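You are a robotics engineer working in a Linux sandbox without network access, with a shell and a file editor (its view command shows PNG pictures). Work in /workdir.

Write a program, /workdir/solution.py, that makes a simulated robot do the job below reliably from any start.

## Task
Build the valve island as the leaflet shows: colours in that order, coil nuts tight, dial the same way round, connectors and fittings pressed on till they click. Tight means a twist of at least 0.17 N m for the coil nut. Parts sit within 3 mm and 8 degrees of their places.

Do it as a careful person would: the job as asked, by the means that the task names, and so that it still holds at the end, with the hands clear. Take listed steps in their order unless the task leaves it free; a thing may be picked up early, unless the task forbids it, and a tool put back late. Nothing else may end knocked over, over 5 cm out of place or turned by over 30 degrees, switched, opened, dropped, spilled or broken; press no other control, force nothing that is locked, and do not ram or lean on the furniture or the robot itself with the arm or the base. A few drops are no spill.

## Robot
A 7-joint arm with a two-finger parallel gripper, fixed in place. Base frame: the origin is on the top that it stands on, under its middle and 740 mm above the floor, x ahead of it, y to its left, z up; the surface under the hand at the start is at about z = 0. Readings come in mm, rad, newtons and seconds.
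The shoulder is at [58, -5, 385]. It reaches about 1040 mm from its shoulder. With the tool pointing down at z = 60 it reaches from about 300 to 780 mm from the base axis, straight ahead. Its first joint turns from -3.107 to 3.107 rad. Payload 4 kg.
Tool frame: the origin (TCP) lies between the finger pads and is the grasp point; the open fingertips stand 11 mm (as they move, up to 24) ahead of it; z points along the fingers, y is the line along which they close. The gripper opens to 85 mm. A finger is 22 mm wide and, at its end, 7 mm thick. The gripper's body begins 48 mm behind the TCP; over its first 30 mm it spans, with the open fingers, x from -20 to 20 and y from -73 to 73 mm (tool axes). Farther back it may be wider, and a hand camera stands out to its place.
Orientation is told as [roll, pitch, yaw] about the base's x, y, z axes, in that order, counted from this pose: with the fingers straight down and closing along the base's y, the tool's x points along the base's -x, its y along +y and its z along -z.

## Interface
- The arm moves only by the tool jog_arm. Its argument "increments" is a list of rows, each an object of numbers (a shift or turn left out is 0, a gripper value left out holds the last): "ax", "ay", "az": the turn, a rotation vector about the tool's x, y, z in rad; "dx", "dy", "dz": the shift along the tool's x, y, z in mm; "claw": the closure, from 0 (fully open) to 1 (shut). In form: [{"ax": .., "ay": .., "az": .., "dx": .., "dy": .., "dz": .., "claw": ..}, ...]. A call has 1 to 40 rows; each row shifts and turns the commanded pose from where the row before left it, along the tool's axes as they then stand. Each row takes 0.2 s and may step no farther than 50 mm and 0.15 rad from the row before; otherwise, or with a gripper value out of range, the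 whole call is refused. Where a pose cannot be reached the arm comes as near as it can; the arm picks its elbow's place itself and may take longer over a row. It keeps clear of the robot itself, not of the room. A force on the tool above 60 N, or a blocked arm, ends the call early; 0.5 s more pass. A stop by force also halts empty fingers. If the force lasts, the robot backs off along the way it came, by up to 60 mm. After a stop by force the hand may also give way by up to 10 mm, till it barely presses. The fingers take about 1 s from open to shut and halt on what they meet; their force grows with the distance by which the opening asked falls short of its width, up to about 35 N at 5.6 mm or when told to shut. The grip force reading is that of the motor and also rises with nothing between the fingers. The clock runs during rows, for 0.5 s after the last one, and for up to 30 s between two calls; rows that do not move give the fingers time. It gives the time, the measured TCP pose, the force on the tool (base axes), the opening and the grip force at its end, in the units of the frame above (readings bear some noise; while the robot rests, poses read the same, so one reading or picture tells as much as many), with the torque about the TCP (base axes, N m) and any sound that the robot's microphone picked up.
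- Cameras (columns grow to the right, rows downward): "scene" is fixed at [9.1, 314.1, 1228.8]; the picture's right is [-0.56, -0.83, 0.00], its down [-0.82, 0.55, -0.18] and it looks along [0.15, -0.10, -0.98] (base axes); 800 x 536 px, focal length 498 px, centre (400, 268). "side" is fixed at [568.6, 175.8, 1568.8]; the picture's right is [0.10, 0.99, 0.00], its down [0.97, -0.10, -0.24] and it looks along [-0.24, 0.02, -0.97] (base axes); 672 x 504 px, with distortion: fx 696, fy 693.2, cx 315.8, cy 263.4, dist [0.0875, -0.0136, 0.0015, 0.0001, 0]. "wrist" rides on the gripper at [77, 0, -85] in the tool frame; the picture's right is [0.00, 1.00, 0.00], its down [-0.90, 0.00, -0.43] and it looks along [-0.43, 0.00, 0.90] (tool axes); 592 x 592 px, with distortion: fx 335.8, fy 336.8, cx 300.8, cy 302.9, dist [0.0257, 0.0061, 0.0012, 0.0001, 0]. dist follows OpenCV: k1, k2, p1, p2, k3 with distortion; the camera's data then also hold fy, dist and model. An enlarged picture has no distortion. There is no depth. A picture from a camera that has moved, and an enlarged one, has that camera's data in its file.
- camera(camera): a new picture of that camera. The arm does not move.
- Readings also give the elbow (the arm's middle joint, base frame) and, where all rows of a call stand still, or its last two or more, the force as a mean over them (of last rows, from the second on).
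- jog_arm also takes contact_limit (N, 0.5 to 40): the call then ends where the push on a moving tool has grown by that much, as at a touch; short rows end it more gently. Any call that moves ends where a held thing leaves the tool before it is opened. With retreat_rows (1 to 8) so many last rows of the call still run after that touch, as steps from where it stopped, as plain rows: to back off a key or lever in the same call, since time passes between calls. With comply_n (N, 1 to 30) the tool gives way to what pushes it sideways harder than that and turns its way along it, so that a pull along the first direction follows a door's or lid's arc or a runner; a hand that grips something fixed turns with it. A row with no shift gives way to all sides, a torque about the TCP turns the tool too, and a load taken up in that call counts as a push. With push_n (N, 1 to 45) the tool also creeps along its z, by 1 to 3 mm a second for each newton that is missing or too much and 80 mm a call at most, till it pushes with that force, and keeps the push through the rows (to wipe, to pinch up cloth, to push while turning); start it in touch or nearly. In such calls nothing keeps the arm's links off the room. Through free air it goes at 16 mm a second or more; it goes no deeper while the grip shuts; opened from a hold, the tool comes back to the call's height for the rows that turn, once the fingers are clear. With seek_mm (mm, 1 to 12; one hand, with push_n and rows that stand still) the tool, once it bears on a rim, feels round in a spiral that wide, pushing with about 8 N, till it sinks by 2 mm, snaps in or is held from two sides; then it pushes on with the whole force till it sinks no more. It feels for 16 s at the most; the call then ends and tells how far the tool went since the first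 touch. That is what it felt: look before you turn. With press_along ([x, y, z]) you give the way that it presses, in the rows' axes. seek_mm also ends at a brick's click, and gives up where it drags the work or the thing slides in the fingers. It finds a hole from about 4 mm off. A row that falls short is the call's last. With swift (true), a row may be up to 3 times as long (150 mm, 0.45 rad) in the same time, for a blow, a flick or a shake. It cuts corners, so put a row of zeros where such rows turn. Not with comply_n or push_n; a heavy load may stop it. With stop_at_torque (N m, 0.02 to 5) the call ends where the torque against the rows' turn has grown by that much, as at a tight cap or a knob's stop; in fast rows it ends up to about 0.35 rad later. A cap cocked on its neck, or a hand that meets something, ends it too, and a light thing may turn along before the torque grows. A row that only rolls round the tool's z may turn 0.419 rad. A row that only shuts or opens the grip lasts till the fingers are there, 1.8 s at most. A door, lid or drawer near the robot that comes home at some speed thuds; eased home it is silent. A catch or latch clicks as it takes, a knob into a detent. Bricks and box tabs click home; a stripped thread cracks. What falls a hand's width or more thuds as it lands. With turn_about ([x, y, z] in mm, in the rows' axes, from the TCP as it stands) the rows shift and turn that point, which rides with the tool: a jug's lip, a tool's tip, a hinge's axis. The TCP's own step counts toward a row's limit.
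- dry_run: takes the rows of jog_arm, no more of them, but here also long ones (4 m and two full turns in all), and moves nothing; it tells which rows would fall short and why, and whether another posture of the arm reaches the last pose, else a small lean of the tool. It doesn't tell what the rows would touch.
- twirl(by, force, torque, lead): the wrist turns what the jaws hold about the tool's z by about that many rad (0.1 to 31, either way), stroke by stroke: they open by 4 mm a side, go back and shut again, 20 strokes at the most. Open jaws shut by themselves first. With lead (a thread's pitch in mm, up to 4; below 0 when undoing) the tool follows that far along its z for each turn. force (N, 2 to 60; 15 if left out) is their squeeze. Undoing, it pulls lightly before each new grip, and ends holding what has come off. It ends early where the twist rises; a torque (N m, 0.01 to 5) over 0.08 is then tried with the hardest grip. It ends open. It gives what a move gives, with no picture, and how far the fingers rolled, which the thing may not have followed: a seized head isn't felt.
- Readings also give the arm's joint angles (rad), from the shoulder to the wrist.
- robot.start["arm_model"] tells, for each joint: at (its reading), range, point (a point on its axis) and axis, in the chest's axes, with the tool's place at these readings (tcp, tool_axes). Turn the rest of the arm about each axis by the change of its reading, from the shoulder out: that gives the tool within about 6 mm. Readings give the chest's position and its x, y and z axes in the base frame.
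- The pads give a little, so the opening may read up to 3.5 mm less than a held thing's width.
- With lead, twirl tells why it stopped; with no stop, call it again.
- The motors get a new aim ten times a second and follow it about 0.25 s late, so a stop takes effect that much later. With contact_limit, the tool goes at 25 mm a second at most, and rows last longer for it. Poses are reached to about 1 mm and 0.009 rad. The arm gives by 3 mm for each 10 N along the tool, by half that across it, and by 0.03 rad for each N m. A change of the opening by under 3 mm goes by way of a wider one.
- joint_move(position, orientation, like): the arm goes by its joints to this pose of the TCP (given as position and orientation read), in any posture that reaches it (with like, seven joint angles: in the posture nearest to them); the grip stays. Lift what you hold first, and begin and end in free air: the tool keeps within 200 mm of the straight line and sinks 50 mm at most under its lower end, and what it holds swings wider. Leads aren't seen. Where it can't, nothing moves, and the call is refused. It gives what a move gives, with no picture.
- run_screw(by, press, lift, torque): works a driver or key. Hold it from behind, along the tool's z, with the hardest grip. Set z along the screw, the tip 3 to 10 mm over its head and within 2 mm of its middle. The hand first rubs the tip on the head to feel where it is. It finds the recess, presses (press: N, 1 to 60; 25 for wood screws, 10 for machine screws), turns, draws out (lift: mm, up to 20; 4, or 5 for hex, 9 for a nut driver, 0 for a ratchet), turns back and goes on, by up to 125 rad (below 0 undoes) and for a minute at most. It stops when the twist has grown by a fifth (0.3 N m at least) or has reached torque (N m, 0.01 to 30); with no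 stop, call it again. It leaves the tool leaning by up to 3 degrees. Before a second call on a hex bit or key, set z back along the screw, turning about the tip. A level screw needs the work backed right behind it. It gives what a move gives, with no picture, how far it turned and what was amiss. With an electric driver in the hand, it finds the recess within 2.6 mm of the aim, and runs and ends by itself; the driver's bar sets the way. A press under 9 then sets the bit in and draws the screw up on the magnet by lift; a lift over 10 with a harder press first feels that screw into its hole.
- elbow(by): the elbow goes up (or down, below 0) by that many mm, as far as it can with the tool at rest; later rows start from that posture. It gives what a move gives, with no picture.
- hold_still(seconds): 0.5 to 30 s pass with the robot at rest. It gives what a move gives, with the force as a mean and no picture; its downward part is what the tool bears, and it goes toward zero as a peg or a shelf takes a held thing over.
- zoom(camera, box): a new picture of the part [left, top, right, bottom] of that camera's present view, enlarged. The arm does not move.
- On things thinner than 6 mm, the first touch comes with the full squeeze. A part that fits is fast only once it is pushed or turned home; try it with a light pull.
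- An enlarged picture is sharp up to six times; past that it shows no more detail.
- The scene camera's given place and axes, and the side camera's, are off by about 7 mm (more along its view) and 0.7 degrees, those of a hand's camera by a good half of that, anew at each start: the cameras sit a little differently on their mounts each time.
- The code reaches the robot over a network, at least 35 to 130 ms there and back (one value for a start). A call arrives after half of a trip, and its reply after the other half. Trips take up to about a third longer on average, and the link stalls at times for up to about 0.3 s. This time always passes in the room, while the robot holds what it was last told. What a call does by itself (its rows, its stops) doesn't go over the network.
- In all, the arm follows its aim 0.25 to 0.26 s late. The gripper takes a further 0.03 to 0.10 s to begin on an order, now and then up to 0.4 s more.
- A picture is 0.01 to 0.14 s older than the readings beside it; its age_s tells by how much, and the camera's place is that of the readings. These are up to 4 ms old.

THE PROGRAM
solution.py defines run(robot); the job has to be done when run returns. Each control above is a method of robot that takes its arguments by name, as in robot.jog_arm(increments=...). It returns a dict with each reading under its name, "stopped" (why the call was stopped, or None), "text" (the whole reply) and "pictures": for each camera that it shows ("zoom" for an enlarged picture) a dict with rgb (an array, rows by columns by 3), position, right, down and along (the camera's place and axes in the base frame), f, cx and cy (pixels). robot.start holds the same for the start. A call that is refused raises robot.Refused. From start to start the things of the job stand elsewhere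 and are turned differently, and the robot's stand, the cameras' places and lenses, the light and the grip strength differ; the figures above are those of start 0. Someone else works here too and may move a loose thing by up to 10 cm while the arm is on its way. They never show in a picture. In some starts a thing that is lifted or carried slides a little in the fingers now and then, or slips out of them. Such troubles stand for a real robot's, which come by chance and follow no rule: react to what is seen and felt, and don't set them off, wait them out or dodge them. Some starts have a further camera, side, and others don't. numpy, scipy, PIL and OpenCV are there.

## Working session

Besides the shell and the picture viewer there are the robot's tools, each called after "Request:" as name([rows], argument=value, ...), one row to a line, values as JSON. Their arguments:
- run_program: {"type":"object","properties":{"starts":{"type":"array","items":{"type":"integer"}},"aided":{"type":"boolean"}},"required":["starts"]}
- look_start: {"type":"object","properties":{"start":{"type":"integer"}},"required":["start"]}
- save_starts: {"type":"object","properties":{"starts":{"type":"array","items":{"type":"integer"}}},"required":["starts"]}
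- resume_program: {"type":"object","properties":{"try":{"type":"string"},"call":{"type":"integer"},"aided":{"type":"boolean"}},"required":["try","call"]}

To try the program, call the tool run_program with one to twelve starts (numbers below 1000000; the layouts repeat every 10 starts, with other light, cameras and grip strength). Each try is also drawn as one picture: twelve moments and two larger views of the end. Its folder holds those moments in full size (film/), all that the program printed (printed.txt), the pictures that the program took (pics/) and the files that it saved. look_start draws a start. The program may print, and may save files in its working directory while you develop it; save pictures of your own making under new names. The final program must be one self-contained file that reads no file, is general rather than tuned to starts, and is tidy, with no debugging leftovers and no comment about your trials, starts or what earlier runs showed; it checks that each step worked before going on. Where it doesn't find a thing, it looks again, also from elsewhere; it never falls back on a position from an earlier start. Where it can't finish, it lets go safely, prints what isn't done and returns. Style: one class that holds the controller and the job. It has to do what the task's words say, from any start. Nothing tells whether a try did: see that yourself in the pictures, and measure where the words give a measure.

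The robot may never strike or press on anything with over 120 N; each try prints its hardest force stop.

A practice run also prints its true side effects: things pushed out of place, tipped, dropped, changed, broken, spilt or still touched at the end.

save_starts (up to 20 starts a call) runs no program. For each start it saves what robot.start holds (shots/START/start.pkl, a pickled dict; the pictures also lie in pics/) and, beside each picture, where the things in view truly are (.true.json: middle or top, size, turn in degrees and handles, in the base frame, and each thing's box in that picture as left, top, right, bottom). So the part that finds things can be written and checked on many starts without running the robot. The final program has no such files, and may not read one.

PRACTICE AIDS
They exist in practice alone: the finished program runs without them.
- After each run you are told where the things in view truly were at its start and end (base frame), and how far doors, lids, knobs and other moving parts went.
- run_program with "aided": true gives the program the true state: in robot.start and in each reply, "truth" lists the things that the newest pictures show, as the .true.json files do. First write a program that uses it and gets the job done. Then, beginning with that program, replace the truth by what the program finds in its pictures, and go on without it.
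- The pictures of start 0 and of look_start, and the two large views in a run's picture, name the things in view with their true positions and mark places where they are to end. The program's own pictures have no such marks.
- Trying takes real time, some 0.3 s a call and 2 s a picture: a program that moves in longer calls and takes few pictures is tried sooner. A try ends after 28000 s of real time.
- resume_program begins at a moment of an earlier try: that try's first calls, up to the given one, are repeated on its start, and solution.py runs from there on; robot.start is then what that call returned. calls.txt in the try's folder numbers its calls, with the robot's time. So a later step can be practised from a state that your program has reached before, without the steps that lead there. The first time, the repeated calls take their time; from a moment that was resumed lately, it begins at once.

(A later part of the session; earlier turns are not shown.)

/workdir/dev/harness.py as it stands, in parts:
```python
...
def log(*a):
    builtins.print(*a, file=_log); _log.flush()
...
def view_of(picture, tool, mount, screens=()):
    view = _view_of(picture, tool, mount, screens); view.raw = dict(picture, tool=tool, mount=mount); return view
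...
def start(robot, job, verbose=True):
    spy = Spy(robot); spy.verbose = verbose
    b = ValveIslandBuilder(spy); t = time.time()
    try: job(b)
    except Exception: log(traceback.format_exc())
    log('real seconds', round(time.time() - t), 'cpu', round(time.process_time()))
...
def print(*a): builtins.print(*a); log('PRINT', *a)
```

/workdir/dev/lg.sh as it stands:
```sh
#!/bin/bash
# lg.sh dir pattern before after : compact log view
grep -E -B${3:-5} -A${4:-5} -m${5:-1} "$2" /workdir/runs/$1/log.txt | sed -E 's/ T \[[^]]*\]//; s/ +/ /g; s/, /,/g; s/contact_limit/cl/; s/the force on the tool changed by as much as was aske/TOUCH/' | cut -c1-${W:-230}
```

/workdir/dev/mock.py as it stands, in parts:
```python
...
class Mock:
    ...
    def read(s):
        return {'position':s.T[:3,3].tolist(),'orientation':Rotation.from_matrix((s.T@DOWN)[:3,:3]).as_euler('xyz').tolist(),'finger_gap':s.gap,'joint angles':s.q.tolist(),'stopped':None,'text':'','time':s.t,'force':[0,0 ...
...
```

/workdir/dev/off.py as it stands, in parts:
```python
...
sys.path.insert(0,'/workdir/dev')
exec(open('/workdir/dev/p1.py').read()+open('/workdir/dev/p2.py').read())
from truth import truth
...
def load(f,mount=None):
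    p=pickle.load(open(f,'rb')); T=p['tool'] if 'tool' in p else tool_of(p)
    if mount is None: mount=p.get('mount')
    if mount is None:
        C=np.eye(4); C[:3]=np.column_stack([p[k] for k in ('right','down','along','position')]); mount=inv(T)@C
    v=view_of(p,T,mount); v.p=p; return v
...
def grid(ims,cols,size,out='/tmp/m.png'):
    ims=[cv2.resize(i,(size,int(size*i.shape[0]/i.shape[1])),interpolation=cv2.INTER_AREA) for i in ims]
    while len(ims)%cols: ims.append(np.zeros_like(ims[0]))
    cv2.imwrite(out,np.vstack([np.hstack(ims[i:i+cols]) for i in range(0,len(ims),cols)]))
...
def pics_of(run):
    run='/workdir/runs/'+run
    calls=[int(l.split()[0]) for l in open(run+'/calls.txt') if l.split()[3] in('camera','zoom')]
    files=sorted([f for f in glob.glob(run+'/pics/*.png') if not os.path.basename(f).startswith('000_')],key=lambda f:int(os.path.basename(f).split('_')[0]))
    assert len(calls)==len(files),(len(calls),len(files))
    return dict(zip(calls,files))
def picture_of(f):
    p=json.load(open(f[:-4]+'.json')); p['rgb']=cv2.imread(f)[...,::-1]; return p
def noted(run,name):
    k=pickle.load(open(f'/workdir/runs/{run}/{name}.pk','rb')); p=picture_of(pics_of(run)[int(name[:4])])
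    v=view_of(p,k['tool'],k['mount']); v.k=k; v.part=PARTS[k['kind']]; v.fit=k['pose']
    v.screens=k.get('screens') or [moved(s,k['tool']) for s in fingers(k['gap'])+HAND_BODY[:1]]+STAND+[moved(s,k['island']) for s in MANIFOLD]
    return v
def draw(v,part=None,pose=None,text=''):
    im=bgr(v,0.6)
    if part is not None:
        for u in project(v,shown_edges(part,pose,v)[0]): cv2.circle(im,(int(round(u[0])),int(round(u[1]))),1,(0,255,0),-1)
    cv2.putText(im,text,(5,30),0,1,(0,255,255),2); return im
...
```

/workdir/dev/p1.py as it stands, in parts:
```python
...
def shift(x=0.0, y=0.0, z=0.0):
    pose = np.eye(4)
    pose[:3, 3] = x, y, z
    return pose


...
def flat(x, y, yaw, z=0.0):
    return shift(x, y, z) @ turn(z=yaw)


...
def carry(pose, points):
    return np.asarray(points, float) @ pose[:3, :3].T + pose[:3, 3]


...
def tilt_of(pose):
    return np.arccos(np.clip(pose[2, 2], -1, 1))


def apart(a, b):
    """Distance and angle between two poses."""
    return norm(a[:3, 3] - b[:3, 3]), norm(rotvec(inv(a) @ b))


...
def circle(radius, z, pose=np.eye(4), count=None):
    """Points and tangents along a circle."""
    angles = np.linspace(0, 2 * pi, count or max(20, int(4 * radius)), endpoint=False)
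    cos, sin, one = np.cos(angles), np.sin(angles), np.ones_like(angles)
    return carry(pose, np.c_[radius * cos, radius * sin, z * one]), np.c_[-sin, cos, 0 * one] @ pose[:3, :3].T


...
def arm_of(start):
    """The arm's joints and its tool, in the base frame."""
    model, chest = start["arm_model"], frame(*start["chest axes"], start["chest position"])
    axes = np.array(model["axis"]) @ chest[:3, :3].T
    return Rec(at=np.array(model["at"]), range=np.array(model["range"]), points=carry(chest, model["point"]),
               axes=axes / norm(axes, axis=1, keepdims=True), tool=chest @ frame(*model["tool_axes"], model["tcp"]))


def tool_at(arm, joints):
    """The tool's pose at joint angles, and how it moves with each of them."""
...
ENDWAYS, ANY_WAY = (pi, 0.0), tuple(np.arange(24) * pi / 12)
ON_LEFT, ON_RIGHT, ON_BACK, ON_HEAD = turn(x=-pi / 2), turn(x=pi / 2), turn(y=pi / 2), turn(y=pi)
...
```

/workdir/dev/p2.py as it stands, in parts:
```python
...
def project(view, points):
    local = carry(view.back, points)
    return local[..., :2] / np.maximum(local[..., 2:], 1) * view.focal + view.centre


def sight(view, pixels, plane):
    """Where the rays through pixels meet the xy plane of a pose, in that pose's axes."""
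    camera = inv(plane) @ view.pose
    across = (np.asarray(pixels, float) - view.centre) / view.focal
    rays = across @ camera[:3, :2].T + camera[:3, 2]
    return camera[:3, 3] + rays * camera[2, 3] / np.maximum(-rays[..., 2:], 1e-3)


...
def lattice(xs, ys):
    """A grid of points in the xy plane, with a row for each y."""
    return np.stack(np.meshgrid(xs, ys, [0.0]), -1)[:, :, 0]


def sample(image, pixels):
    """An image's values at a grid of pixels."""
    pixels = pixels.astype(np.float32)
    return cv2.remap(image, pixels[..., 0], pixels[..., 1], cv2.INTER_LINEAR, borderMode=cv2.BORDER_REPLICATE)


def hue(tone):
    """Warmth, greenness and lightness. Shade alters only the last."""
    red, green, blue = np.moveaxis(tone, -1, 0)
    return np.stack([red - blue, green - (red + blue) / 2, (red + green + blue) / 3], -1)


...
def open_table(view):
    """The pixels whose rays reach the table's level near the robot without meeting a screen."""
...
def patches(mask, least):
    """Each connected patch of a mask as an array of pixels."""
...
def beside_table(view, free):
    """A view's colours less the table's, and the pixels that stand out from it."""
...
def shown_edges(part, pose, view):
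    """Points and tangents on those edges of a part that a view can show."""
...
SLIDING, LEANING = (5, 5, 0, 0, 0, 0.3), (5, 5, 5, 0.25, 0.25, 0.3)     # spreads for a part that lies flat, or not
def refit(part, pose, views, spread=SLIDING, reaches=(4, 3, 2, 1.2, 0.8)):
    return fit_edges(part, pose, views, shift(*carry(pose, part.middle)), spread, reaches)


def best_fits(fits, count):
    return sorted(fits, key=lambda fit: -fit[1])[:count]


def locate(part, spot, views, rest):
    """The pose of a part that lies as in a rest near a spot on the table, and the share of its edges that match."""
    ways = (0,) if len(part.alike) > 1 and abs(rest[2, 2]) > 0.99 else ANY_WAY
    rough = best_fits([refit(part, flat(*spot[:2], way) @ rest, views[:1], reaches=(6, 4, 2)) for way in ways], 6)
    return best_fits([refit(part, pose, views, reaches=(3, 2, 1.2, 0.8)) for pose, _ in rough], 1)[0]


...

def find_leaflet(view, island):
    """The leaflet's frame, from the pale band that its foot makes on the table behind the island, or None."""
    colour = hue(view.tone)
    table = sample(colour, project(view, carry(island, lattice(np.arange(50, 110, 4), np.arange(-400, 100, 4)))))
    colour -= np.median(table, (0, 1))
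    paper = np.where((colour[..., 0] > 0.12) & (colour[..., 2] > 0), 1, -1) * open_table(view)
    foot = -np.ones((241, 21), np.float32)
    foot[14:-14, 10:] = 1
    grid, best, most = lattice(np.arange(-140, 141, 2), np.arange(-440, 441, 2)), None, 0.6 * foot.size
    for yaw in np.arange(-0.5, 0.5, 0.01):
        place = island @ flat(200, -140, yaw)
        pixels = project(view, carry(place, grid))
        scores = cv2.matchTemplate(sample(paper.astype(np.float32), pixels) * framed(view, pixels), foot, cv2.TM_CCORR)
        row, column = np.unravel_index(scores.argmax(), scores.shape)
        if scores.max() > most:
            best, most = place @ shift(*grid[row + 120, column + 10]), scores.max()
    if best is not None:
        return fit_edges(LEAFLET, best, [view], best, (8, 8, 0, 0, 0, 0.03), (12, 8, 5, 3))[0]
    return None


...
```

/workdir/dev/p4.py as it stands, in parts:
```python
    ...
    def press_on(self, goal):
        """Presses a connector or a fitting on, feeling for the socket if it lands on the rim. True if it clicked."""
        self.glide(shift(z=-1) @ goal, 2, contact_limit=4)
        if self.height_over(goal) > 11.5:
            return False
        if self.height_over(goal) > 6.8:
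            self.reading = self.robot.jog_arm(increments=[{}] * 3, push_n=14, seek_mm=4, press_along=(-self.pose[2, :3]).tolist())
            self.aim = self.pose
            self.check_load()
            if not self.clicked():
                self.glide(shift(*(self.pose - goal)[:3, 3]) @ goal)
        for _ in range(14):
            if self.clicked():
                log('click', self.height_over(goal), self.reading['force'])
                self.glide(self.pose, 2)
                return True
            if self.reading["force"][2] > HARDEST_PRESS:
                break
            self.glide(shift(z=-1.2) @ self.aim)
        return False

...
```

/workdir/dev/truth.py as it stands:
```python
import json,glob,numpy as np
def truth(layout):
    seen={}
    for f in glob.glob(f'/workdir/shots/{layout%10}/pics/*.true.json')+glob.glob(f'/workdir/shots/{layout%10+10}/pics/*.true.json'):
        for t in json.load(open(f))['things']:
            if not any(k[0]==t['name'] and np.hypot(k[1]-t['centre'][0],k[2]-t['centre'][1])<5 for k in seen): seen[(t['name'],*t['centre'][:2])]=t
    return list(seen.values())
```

```bash
cd /workdir; grep -n "0.07$" runs/023_start47/log.txt | head -2; grep -B3 "confirm \[5.83" runs/023_start47/log.txt | cut -c1-40; cat > /tmp/v.py <<'E'
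exec(open('/workdir/dev/off.py').read())
items=[a.split(':') for a in sys.argv[2:]]; ims=[]
for run,n in items:
    run=run if '_' in run else '023_start'+run
    v=noted(run,n); ims.append(draw(v,v.part,v.fit,f'{run[-2:]} {n} {v.k["share"]:.2f}'))
grid(ims,int(sys.argv[1]),400)
E
ls runs/023_start47/*.pk | xargs -n1 basename | grep -E '^0(4[4-9]|50)' | tr '\n' ' '
```

```text
492:confirm [5.83 3.08 0.   0.   0.   0.  ] 0.07
   501 jog_arm 1  t 946.8 [394.3, -85.5,
   502 joint_move 0  t 952.9 [378.9, -76
   503 hold_still 0 {'seconds': 0.5} t 9
confirm [5.83 3.08 0.   0.   0.   0.  ] 
0440a.pk 0443e.pk 0449b.pk 0452b.pk 0459c.pk 0470d.pk 0475a.pk 0479b.pk 0482b.pk 0497a.pk 0500e.pk 0504b.pk 
```

```bash
cd /workdir; python3 /tmp/v.py 4 47:0497a 47:0500e 47:0504b 49:0508e 49:0515b 49:0518b 45:0851a 45:0854e 46:$(ls runs/023_start46 | grep 'e.pk' | tail -6 | head -1 | cut -c1-5) 45:$(ls runs/023_start45 | grep 'e.pk' | sed -n 6p | cut -c1-5) 43:$(ls runs/023_start43 | grep 'a.pk' | sed -n 2p | cut -c1-5) 46:$(ls runs/023_start46 | grep 'e.pk' | sed -n 11p | cut -c1-5)
```

```text
Traceback (most recent call last):
  File "/tmp/v.py", line 5, in <module>
    v=noted(run,n); ims.append(draw(v,v.part,v.fit,f'{run[-2:]} {n} {v.k["share"]:.2f}'))
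  File "<string>", line 37, in noted
KeyError: 508
```

View /tmp/m.png

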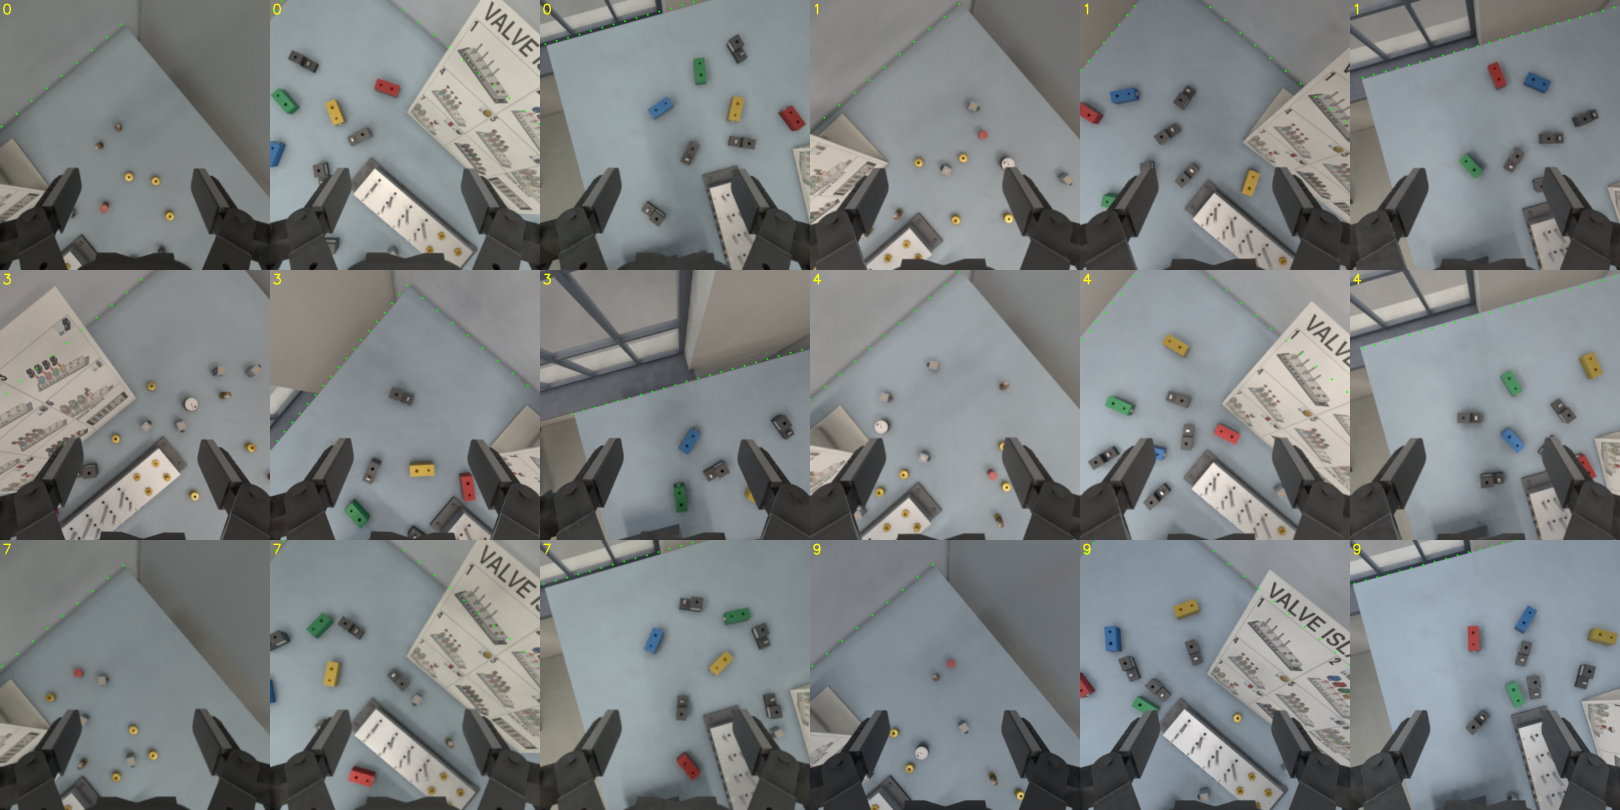

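```bash
cd /workdir; grep -c REFUSED runs/023_*/log.txt; grep -h REFUSED runs/023_*/log.txt | cut -c1-330 | head -5; python3 - <<'E'
s=open('/workdir/dev/off.py').read()
s=s.replace("p=picture_of(pics_of(run)[int(name[:4])])","n=int(name[:4]); n-=sum(int(m)<n for m in re.findall(r'REFUSED (\\d+)',open(f'/workdir/runs/{run}/log.txt').read())); p=picture_of(pics_of(run)[n])")
open('/workdir/dev/off.py','w').write(s)
E
cp /tmp/v.py dev/v.py; python3 dev/v.py 4 47:0497a 47:0500e 47:0504b 49:0508e 49:0515b 49:0518b 45:0851a 45:0854e 46:$(ls runs/023_start46 | grep 'e.pk' | tail -6 | head -1 | cut -c1-5) 45:$(ls runs/023_start45 | grep 'e.pk' | sed -n 6p | cut -c1-5) 43:$(ls runs/023_start43 | grep 'a.pk' | sed -n 2p | cut -c1-5) 46:$(ls runs/023_start46 | grep 'e.pk' | sed -n 11p | cut -c1-5) && echo ok
```

```text
runs/023_start41/log.txt:0
runs/023_start43/log.txt:0
runs/023_start44/log.txt:0
runs/023_start45/log.txt:0
runs/023_start46/log.txt:3
runs/023_start47/log.txt:0
runs/023_start48/log.txt:0
runs/023_start49/log.txt:2
   REFUSED 563 joint_move {'position': [461.09368732358547, -403.8060573868244, 141.0071275264217], 'orientation': [-0.4635014936713246, -0.26588963257298937, 1.0335281442069504], 'like': [-1.1435460323916757, 0.8179992299902519, -0.1906982487460111, 1.789939568231686, -0.9164684601173047, 0.37446266459955924, -0.301785090631935
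   REFUSED 564 joint_move {'position': [450.5684540599009, -401.3234721929768, 120.39121007753016], 'orientation': [-0.4285046650763185, -0.24278559326834337, 1.0375749210051515], 'like': [-1.122410076704275, 0.8443132181453323, -0.16140660701638215, 1.7955111987984846, -0.9096484110866332, 0.3591719441953629, -0.287909183063225
   REFUSED 566 joint_move {'position': [494.80516701860336, -432.0722747549583, 233.0211605459365], 'orientation': [-0.6419551359696217, -0.20008188782013825, 1.1252225512176892], 'like': [-1.1272209506393096, 0.6833739266838665, -0.1668414640677348, 1.754582859897094, -1.0350611622961035, 0.43806659947742976, -0.161649621662476
   REFUSED 100 joint_move {'position': [190.05305952693251, -334.77509791727783, 106.7], 'orientation': [-0.28891297999347, 0.5683882774272417, 2.61442131281106], 'like': [-2.236416346903372, 1.0047588688672318, -0.7176845555563532, 2.21632321340031, -0.17877056483507162, 0.17841451802859373, 1.4977109570627132]} it found no way
   REFUSED 102 joint_move {'position': [190.05283767234334, -334.77589847284816, 129.9999177292462], 'orientation': [-0.2889136263793617, 0.5683772668513862, 2.6144248041927867], 'like': [-2.2524522786181893, 0.9387796492613006, -0.746154180563965, 2.219442856717135, -0.1934606913041025, 0.23323629282403138, 1.4728552031807849]}
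ok
```

View /tmp/m.png

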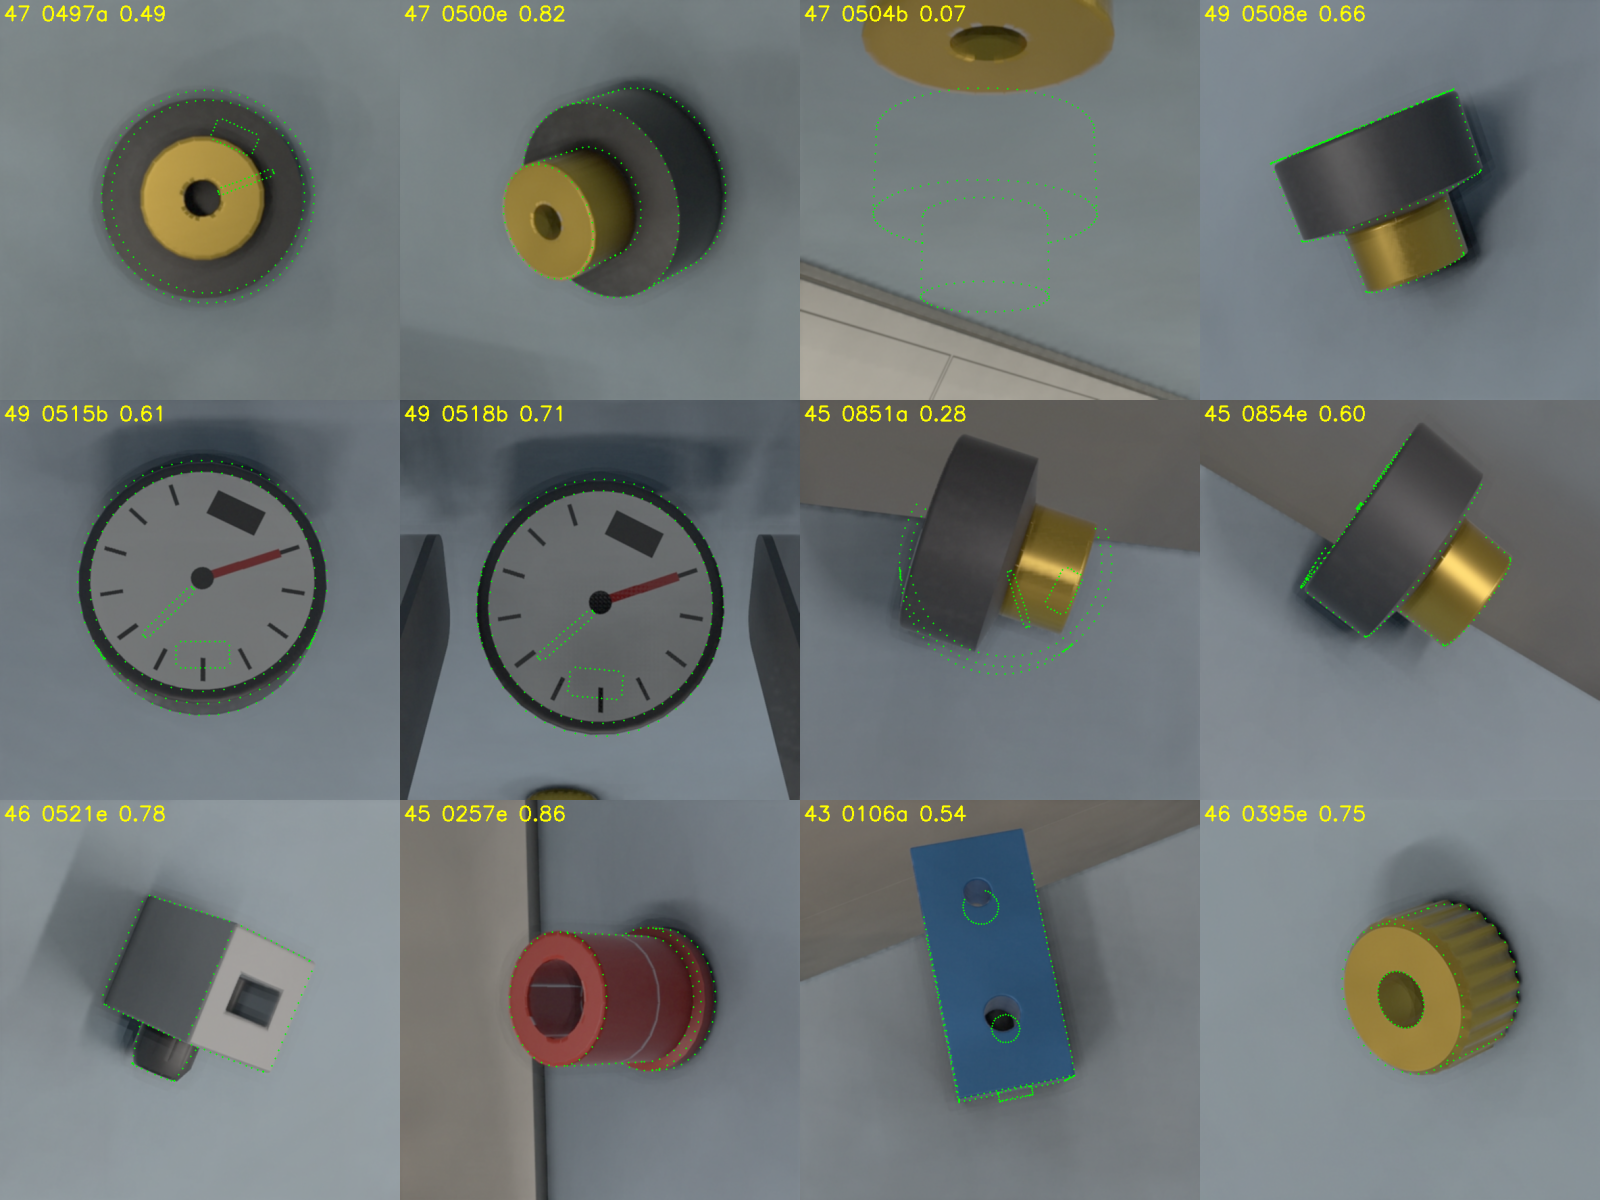

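```bash
cd /workdir; grep -h REFUSED runs/023_*/log.txt | sed -E 's/.*\]\}//' | cut -c1-400; W=200 dev/lg.sh 023_start46 "REFUSED 563" 3 6 | sed -E "s/\{'position.*//"
```

```text
 it found no way there; nothing moved
 it found no way there; nothing moved
 it found no way there; nothing moved
 it found no way there; nothing moved
 it found no way there; nothing moved
 560 jog_arm 1 t 1133.4 [198.9,-344.6,29.2] [0.0,0.782,1.304] F [-0.2,-0.1,1.1] gap 29.9 37.5 q [-0.7,1.25,-0.12,2.43,-0.91,-1.16,-0.5] 
 561 jog_arm 6 t 1135.2 [209.8,-304.1,71.8] [0.0,0.784,1.304] F [0.4,1.1,0.3] gap 29.9 37.8 q [-0.59,1.15,-0.2,2.52,-1.08,-1.14,-0.51] 
 562 joint_move 0 t 1140.6 [220.1,-309.1,210.6] [0.0,0.784,1.304] F [0.5,0.2,-0.8] gap 29.9 37.7 q [-0.52,0.56,-0.12,2.53,-1.48,-0.84,0.09] dq 0.06 
 REFUSED 563 joint_move 
 REFUSED 564 joint_move 
 565 joint_move 0 t 1144.5 [219.3,-309.2,260.5] [-0.002,0.784,1.295] F [0.1,0.2,-0.1] gap 29.9 38.1 q [-0.52,0.36,-0.12,2.48,-1.72,-0.83,0.42] dq 0.01 
 REFUSED 566 joint_move 
 567 joint_move 0 t 1152.0 [217.5,-322.7,89.8] [0.002,0.0,2.023] F [0.9,0.1,0.2] gap 29.9 37.5 q [-1.11,0.72,0.01,2.16,-0.02,0.27,0.02] dq 0.02 
 568 joint_move 0 t 1154.5 [210.2,-403.9,51.8] [-0.065,-0.358,1.37] F [-0.5,-0.2,-0.2] gap 29.9 38.1 q [-1.41,1.01,-0.08,1.59,-0.18,0.85,-0.29] dq 0.02 
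 569 joint_move 0 t 1157.0 [174.1,-478.2,67.4] [0.002,-0.787,0.785] F [-0.4,0.3,-0.3] gap 29.9 37.5 q [-1.71,1.3,-0.17,1.02,-0.34,1.44,-0.59] dq 0.02 
```

```bash
cd /workdir
cat > /tmp/t.py <<'E'
exec(open('/workdir/dev/off.py').read())
arm=arm_of(pickle.load(open('/workdir/shots/6/start.pkl','rb')))
def path(a,b):
    P=np.array([tool_at(arm,q)[0][:3,3] for q in np.linspace(a,b,21)]); d=P[-1]-P[0]; d/=norm(d); off=(P-P[0])-np.outer((P-P[0])@d,d)
    print('dev',norm(off,axis=1).max().round(),'sink',(min(P[0,2],P[-1,2])-P[:,2].min()).round())
a=np.array([-0.52,0.56,-0.12,2.53,-1.48,-0.84,0.09])
path(a,[-1.1435,0.818,-0.19,1.79,-0.916,0.374,-0.30]); path(a,[-1.122,0.844,-0.161,1.795,-0.91,0.359,-0.288])
a=np.array([-0.52,0.36,-0.12,2.48,-1.72,-0.83,0.42]); path(a,[-1.127,0.683,-0.167,1.754,-1.035,0.438,-0.16]); path(a,[-1.11,0.72,0.01,2.16,-0.02,0.27,0.02])
# looks of fallen gauges
for run in ('023_start45','023_start47','023_start49'):
    for f in sorted(glob.glob(f'/workdir/runs/{run}/*a.pk')):
        k=pickle.load(open(f,'rb')); n=os.path.basename(f)[:5]
        if k['kind']!='gauge' or k['thing'].name[0] in('connector',) or k['thing'].unlike[k['thing'].name]<1: continue
        c=int(n[:4]); c-=sum(int(m)<c for m in re.findall(r'REFUSED (\d+)',open(f'/workdir/runs/{run}/log.txt').read()))
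        v=view_of(picture_of(pics_of(run)[c-1]),k['tool'],k['mount'],k['screens']); free=open_table(v); col,dif=beside_table(v,free)
        u=project(v,k['thing'].spot); px=min(patches(dif&free,30),key=lambda p:norm(p.mean(0)-u)); sh=col[px[:,1],px[:,0]]
        ol=sight(v,cv2.convexHull(px)[:,0],shift(z=14))[:,:2].astype(np.float32)
        print(run[-2:],n,k['thing'].spot[:2].round(),np.r_[np.median(sh,0),np.mean(sh[:,0]>0.6)],round(cv2.contourArea(ol)),k['thing'].name[0])
E
python3 /tmp/t.py | cut -c1-120 | head -50
```

```text
dev 52.0 sink 16.0
dev 45.0 sink 7.0
dev 42.0 sink 20.0
dev 121.0 sink 0.0
45 0560a [ 116. -643.] [ 0.18 -0.   -1.02  0.33] 448 silencer
45 0568a [ 118. -643.] [ 0.21  0.01 -1.    0.34] 492 silencer
45 0575a [ 118. -643.] [ 0.19  0.   -0.99  0.32] 470 silencer
45 0582a [ 118. -643.] [ 0.23  0.01 -0.97  0.35] 490 silencer
45 0589a [ 118. -642.] [ 0.19 -0.   -0.99  0.32] 492 silencer
45 0596a [ 119. -642.] [ 0.22  0.   -0.97  0.33] 496 silencer
45 0603a [ 119. -642.] [ 0.2  -0.   -0.98  0.32] 497 silencer
45 0610a [ 118. -643.] [ 0.19 -0.   -1.02  0.31] 474 silencer
45 0617a [ 119. -642.] [ 0.2  -0.   -0.96  0.33] 504 silencer
45 0624a [ 118. -643.] [ 0.22  0.01 -1.    0.35] 491 silencer
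45 0631a [ 119. -642.] [ 0.19 -0.   -1.03  0.3 ] 435 silencer
45 0851a [ 115. -643.] [ 0.18 -0.01 -1.01  0.33] 443 silencer
47 0497a [407. -28.] [ 0.59  0.05 -0.83  0.5 ] 1071 silencer
47 0540a [428. 273.] [ 0.26 -0.01 -0.55  0.33] 1536 coil
47 0609a [428. 273.] [ 0.27 -0.01 -0.74  0.33] 1731 coil
47 0690a [ 364. -103.] [ 0.52  0.04 -0.71  0.49] 1118 silencer
47 0720a [ 388. -356.] [ 0.21 -0.01 -1.09  0.3 ] 962 silencer
47 0772a [ 405. -416.] [ 0.21 -0.01 -1.12  0.3 ] 943 silencer
47 0800a [ 397. -373.] [ 0.23 -0.01 -0.63  0.11] 1227 coil
49 0456a [ 443. -160.] [ 0.21 -0.01 -0.71  0.1 ] 1179 coil
49 0483a [ 538. -210.] [ 0.16 -0.01 -0.64  0.12] 1165 coil
49 0504a [ 536. -212.] [ 0.17 -0.01 -0.73  0.12] 1173 coil
49 0525a [ 536. -212.] [ 0.17 -0.01 -0.73  0.12] 1177 coil
49 0546a [ 536. -212.] [ 0.17 -0.01 -0.72  0.12] 1176 coil
49 0567a [ 536. -211.] [ 0.16 -0.01 -0.66  0.13] 1151 coil
49 0586a [ 536. -212.] [ 0.17 -0.01 -0.7   0.12] 1171 coil
```

```bash
cd /workdir; cp dev/p2.py dev/p2_023.py; cp dev/p3.py dev/p3_023.py; cp dev/p4.py dev/p4_023.py; python3 - <<'E'
s=open('dev/p2.py').read()
a=s.index("def locate(part, spot, views, rest):"); b=s.index("def find_leaflet")
s=s[:a]+'''def grain_of(view, point):
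    """A view's edges, blurred to a millimetre at a point, as vectors that turn twice as fast as the edges do."""
    scale = view.focal[0] / norm(point - view.eye)
    down, across = np.gradient(cv2.GaussianBlur(view.tone, (0, 0), 0.3 * scale) * scale, axis=(0, 1))
    grain = ((down - 1j * across) ** 2).sum(-1)
    grain /= np.abs(grain) + 0.1 ** 2
    return cv2.GaussianBlur(np.dstack([grain.real, grain.imag]).astype(np.float32), (0, 0), scale)


def sweep(part, pose, view, grain, reach):
    """Shifts a part over the table, by up to a reach, to where its edges best follow the grain. Gives its pose and how well."""
    points, tangents = shown_edges(part, pose, view)
    if len(points) < 12:
        return pose, -1.0
    angles = 2 * np.angle((project(view, points + tangents) - project(view, points)) @ (1, 1j))
    steps = lattice(*[np.arange(-reach, reach + 1, 2)] * 2).reshape(-1, 3)
    scores = (sample(grain, project(view, points + steps[:, None])) * np.c_[np.cos(angles), np.sin(angles)]).mean((1, 2))
    return shift(*steps[scores.argmax()]) @ pose, scores.max()


def locate(part, spot, views, rests, reach):
    """The pose of a part that lies as in one of the rests, within a reach of a spot, and the share of its edges that match."""
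    grain, fits = grain_of(views[0], spot), []
    for rest in rests:
        ways = (0,) if len(part.alike) > 1 and abs(rest[2, 2]) > 0.99 else ANY_WAY
        rough = best_fits([sweep(part, flat(*spot[:2], way) @ rest, views[0], grain, reach) for way in ways], 12)
        rough = best_fits([refit(part, pose, views[:1], reaches=(4, 3, 2)) for pose, _ in rough], 6)
        fits += best_fits([refit(part, pose, views, reaches=(3, 2, 1.2, 0.8)) for pose, _ in rough], 1)
    fits = best_fits(fits, 3)
    if len(views) > 1:
        leaning = [refit(part, pose, views, LEANING, (6, 4, 3, 2, 1.2, 0.8)) for pose, _ in fits]
        fits += [(pose, share) for pose, share in leaning if share > fits[0][1] + 0.15]
    return best_fits(fits, 1)[0]


'''+s[b:]
open('dev/p2.py','w').write(s)
E
cat > dev/tloc.py <<'E'
exec(open('/workdir/dev/off.py').read())
rng=np.random.default_rng(0); off=float(sys.argv[1]); reach=int(sys.argv[2]); tag=sys.argv[3]; bad=n=0; t0=time.process_time()
for run in sys.argv[4:]:
    names=[os.path.basename(f)[:5] for f in sorted(glob.glob(f'/workdir/runs/{run}/*.pk'))]
    for i,nm in enumerate(names):
        if nm[4]!=tag: continue
        k=pickle.load(open(f'/workdir/runs/{run}/{nm}.pk','rb'))
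        if k['share']<0.55 or (tag=='a' and i+1<len(names) and names[i+1][4]=='e'): continue
        v=noted(run,nm); part=v.part; views=[v] if tag=='a' else [noted(run,names[i-1]),v]
        mid=carry(v.fit,part.middle); a=rng.random()*7; spot=np.r_[mid[:2]+off*np.array([np.cos(a),np.sin(a)]),14]
        pose,share=locate(part,spot,views,part.rests[:1] if tag=='a' else part.rests,reach); n+=1
        d=norm(carry(pose,part.middle)-mid); ang=np.arccos(np.clip(pose[:3,2]@v.fit[:3,2],-1,1)) if len(part.alike)>1 or (k['kind']=='gauge' and tilt_of(pose)>0.2) else apart(pose,v.fit)[1]
        if k['kind']=='nut': ang=min(ang,pi-ang)
        if d>1.2 or ang>0.08: bad+=1; print(run,nm,k['kind'],f"was {k['share']:.2f} now {share:.2f} d {d:.1f} ang {ang:.2f} tilt {tilt_of(v.fit):.2f}>{tilt_of(pose):.2f}",flush=True)
print(bad,'of',n,'cpu each',round((time.process_time()-t0)/n,2))
E
(timeout 550 python3 dev/tloc.py 6 8 a 018_start4{0,2,4,5,8} > /tmp/a.txt 2>&1 & timeout 550 python3 dev/tloc.py 12 20 e 023_start4{1,4,6,8,9} > /tmp/b.txt 2>&1; wait); cat /tmp/a.txt /tmp/b.txt
```

```text
018_start48 0392a nut was 0.70 now 0.46 d 7.5 ang 0.00 tilt 0.00>0.00
018_start48 0441a nut was 0.59 now 0.51 d 7.1 ang 0.00 tilt 0.00>0.00
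018_start48 0456a nut was 0.56 now 0.52 d 4.4 ang 0.00 tilt 0.00>0.00
3 of 106 cpu each 0.31
023_start41 0281e nut was 0.80 now 0.48 d 8.1 ang 0.00 tilt 0.00>0.00
023_start41 0288e nut was 0.79 now 0.48 d 5.3 ang 1.57 tilt 0.00>1.57
2 of 67 cpu each 2.65
```

```bash
cd /workdir; cat > /tmp/t.py <<'E'
exec(open('/workdir/dev/off.py').read())
ims=[]
for run,nm in (('018_start48','0392a'),('018_start48','0441a'),('023_start41','0278a'),('023_start41','0285a')):
    try: v=noted(run,nm)
    except Exception as e: print(nm,[os.path.basename(f) for f in sorted(glob.glob(f'/workdir/runs/{run}/02[78]*.pk'))]); continue
    spot=np.r_[carry(v.fit,v.part.middle)[:2]+(4,4),14]; g=grain_of(v,spot); p,s=sweep(v.part,flat(*spot[:2],0)@v.part.rests[0],v,g,8)
    print(nm,p[:2,3]-v.fit[:2,3],s,sweep(v.part,v.fit,v,g,0)[1])
    ims+=[draw(v,v.part,p,nm),cv2.cvtColor((255*norm(g,axis=-1)).clip(0,255).astype(np.uint8),cv2.COLOR_GRAY2BGR)]
grid(ims,4,300)
E
python3 /tmp/t.py
```

```text
0392a [0. 0.] 0.2014917684819451 0.2014916060634932
0441a [6. 0.] 0.15331066209112298 0.14965883864525947
0278a [0. 0.] 0.21577247188959064 0.21573126839149093
0285a [0. 0.] 0.21295373189609826 0.2129513750204756
```

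View /tmp/m.png

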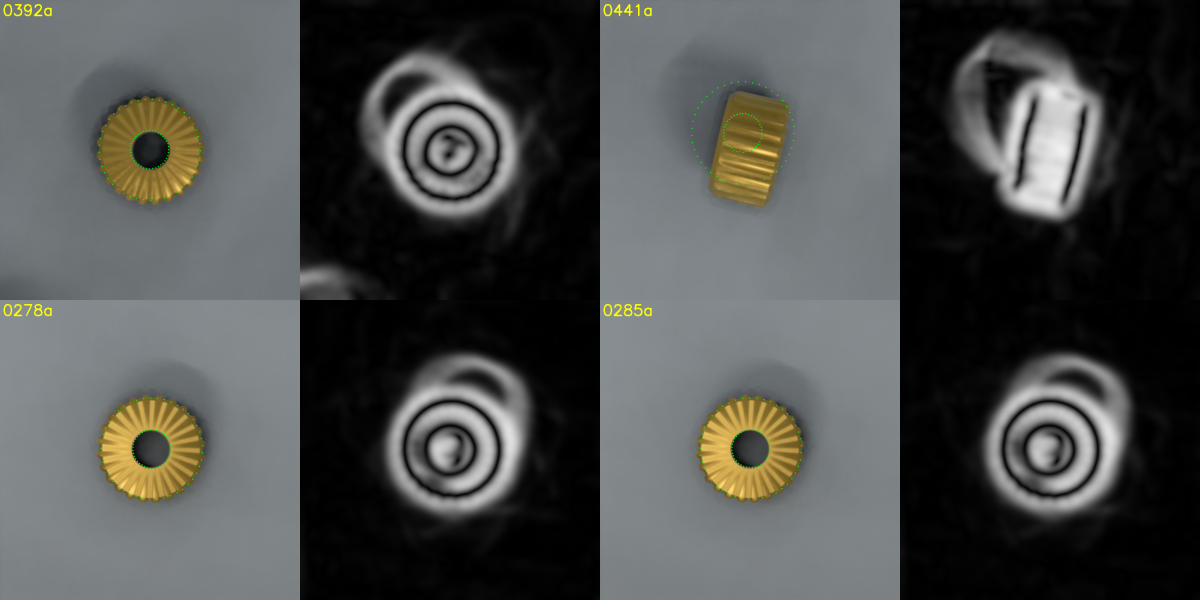

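```bash
cd /workdir; cat > /tmp/t.py <<'E'
exec(open('/workdir/dev/off.py').read())
def mk(w,c,pre,post):
    def g(view, point):
        scale = view.focal[0] / norm(point - view.eye)
        down, across = np.gradient(cv2.GaussianBlur(hue(view.tone)*np.float32(w), (0, 0), pre * scale) * scale, axis=(0, 1))
        grain = ((down - 1j * across) ** 2).sum(-1)
        grain /= np.abs(grain) + c ** 2
        return cv2.GaussianBlur(np.dstack([grain.real, grain.imag]).astype(np.float32), (0, 0), post*scale)
    return g
V=[]
for run in ['018_start40','018_start42','018_start48']+[f'023_start4{i}' for i in (1,4,5,6,7,8,9)]:
    names=[os.path.basename(f)[:5] for f in sorted(glob.glob(f'/workdir/runs/{run}/*.pk'))]
    for i,nm in enumerate(names):
        k=pickle.load(open(f'/workdir/runs/{run}/{nm}.pk','rb'))
        if nm[4]=='e' and k['share']>0.6: v=noted(run,names[i-1]); v.fit=k['pose']; V.append(v)
        elif nm[4]=='a' and run<'02' and k['share']>0.65: V.append(noted(run,nm))
print(len(V))
for P in [((1,1,1),.1,.3,1),((1,1,1),.25,.3,1),((1,1,.4),.15,.3,1),((1,1,.4),.1,.6,.8),((1,1,.2),.08,.6,.8),((1,1,.2),.15,.6,.8),((1,1,.4),.25,.8,.6)]:
    g=mk(*P); bad={}
    for v in V:
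        p,s=sweep(v.part,shift(7,-5)@v.fit,v,g(v,v.fit[:3,3]),20)
        if apart(p,v.fit)[0]>3.2: bad[v.k['kind']]=bad.get(v.k['kind'],0)+1
    print(P,bad,flush=True)
E
python3 /tmp/t.py
```

```text
165
((1, 1, 1), 0.1, 0.3, 1) {'nut': 1, 'silencer': 5, 'cap': 2}
((1, 1, 1), 0.25, 0.3, 1) {'silencer': 2, 'cap': 2}
((1, 1, 0.4), 0.15, 0.3, 1) {'silencer': 2, 'cap': 2, 'gauge': 1}
((1, 1, 0.4), 0.1, 0.6, 0.8) {'silencer': 1, 'cap': 2}
((1, 1, 0.2), 0.08, 0.6, 0.8) {'cap': 2}
((1, 1, 0.2), 0.15, 0.6, 0.8) {'cap': 2, 'gauge': 2}
((1, 1, 0.4), 0.25, 0.8, 0.6) {'cap': 2, 'gauge': 2}
```

```bash
cd /workdir; python3 - <<'E'
s=open('dev/p2.py').read()
a=s.index("def grain_of("); b=s.index("def sweep(")
s=s[:a]+'''def grain_of(view, point):
    """A view's edges, blurred to a millimetre at a point, as vectors that turn twice as fast as the edges do."""
    scale = view.focal[0] / norm(point - view.eye)
    down, across = np.gradient(cv2.GaussianBlur(hue(view.tone) * (scale, scale, 0.2 * scale), (0, 0), 0.6 * scale), axis=(0, 1))
    grain = ((down - 1j * across) ** 2).sum(-1)
    grain /= np.abs(grain) + 0.08 ** 2
    return cv2.GaussianBlur(np.dstack([grain.real, grain.imag]).astype(np.float32), (0, 0), 0.8 * scale)


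'''+s[b:]
open('dev/p2.py','w').write(s)
E
f(){ ls runs/023_start$1 | grep "$2.pk" | sed -n ${3}p | cut -c1-5; }
cat > /tmp/t.py <<'E'
exec(open('/workdir/dev/off.py').read())
ims=[]
for s in (41,46,44,48):
    run=f'023_start{s}'; names=[os.path.basename(f)[:5] for f in sorted(glob.glob(f'/workdir/runs/{run}/*.pk'))]
    e=[n for n in names if n[4]=='e'][0]; i=names.index(e); d=[n for n in names if n[4]=='d'][0]; j=names.index(d)
    for n in (names[i-1],e,names[j-1],d): ims.append(draw(noted(run,n),text=f'{s} {n}'))
grid(ims,4,400)
E
python3 /tmp/t.py
```

```text
(no output)
```

View /tmp/m.png

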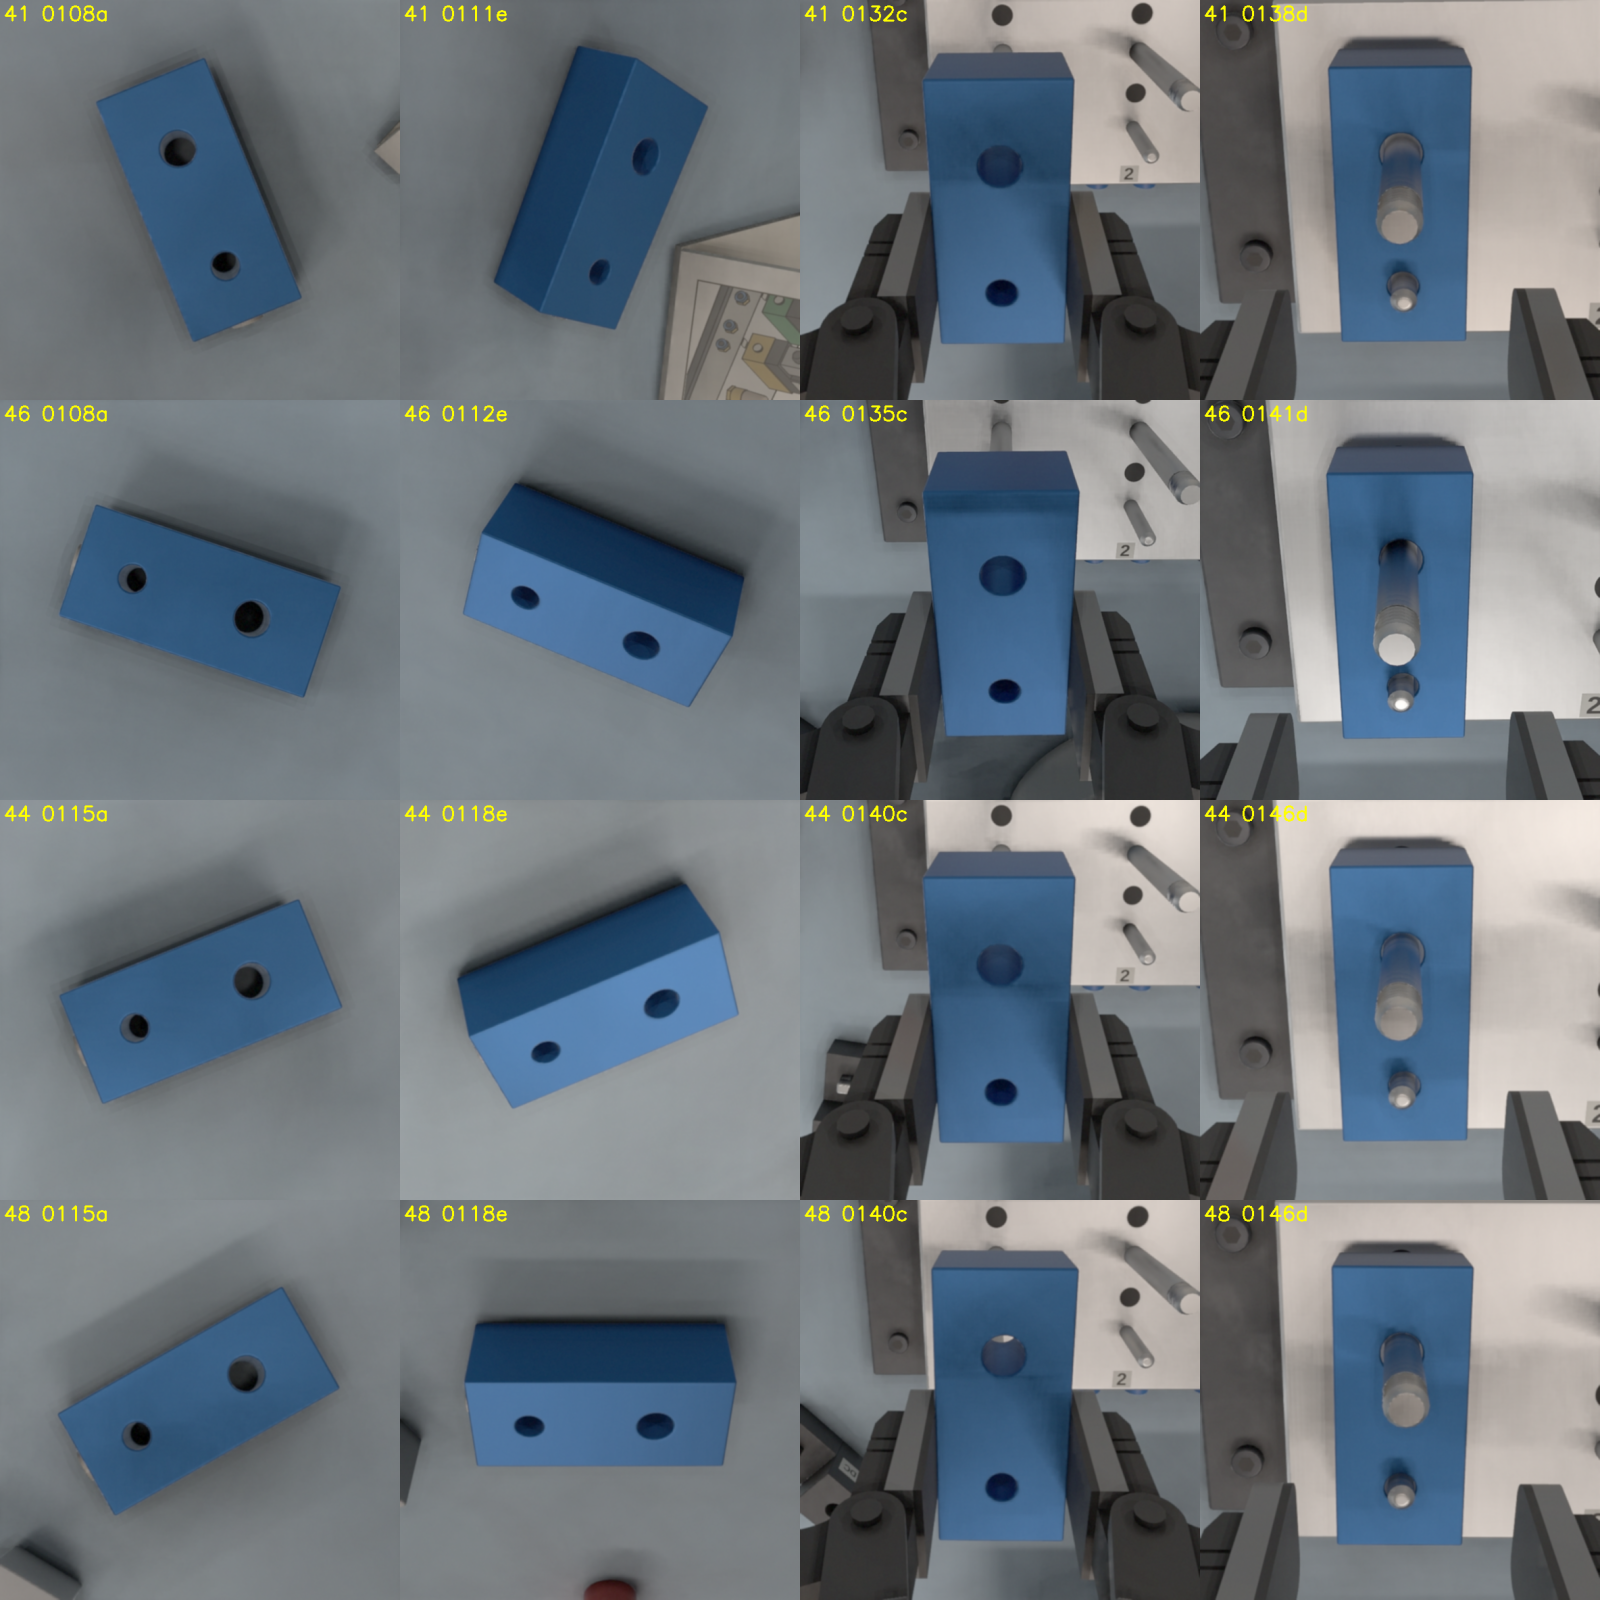

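```bash
cd /workdir; cat > /tmp/t.py <<'E'
exec(open('/workdir/dev/off.py').read())
def ribs(view,pose):
    rings=np.array([circle(r,14,pose,144)[0] for r in (7,8,9,10)])
    sp=np.abs(np.fft.rfft(sample(view.tone,project(view,rings)).mean((0,2))))/72
    return sp
for run in [f'018_start4{i}' for i in range(10)]+[f'023_start4{i}' for i in (1,4,6,8)]:
    out=[]
    for f in sorted(glob.glob(f'/workdir/runs/{run}/*[ae].pk')):
        k=pickle.load(open(f,'rb')); nm=os.path.basename(f)[:5]
        if k['kind']!='nut' or k['share']<0.6: continue
        v=noted(run,nm); p=min((v.fit,v.fit@shift(z=14)@ON_HEAD),key=lambda p:norm(carry(p,(0,0,14))-v.eye))
        d=v.eye-p[:3,3]; sp=ribs(v,p)
        out.append(f'{nm[1:]}:{np.degrees(np.arccos(p[:3,2]@d/norm(d))):.0f}°,{18+sp[18:40].argmax()},{sp[18:40].max()*1000:.0f}')
    print(run,*out)
E
python3 /tmp/t.py
```

```text
018_start40 351a:0°,24,107 383a:0°,24,437 410a:1°,24,223 439a:0°,24,101
018_start41 373a:0°,24,341 402a:1°,24,93 435a:1°,24,342 464a:1°,24,134
018_start42 349a:0°,24,313 363a:5°,24,350 385a:0°,24,244 415a:0°,24,296 449a:0°,24,288 478a:1°,25,94
018_start43 123a:1°,24,353 408a:1°,24,142 440a:0°,24,361 496a:0°,24,279 551a:0°,24,166 609a:0°,24,117
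018_start44 093a:0°,24,224 101a:0°,24,263
018_start45 110a:0°,24,249 119a:1°,24,421 555a:0°,24,241 584a:1°,24,91 613a:0°,24,185 646a:1°,24,131
018_start46
018_start47 380a:0°,24,274 402a:0°,24,159 437a:0°,23,98 459a:0°,25,128 508a:0°,24,186 561a:0°,24,190 615a:0°,24,193
018_start48 333a:1°,24,137 363a:0°,24,310 392a:0°,26,90 422a:0°,26,111
018_start49 130a:0°,24,187 360a:0°,24,188 390a:0°,24,360 419a:1°,24,142 448a:0°,24,321
023_start41 258a:0°,24,345 278a:0°,24,260 281e:40°,25,105 285a:0°,24,261 288e:40°,25,105
023_start44 196a:0°,24,273 217a:0°,33,2 220e:40°,25,1 224a:0°,19,3 227e:40°,28,1 247a:1°,24,90 250e:40°,25,124
023_start46 313a:1°,24,343 333a:0°,24,235 353a:0°,24,28 358e:54°,20,2 384a:0°,18,1 387e:39°,24,1 391a:0°,31,1 395e:40°,23,1
023_start48 327a:1°,24,141 351a:1°,24,290 356e:40°,25,66 361a:0°,24,301 366e:40°,25,57
```

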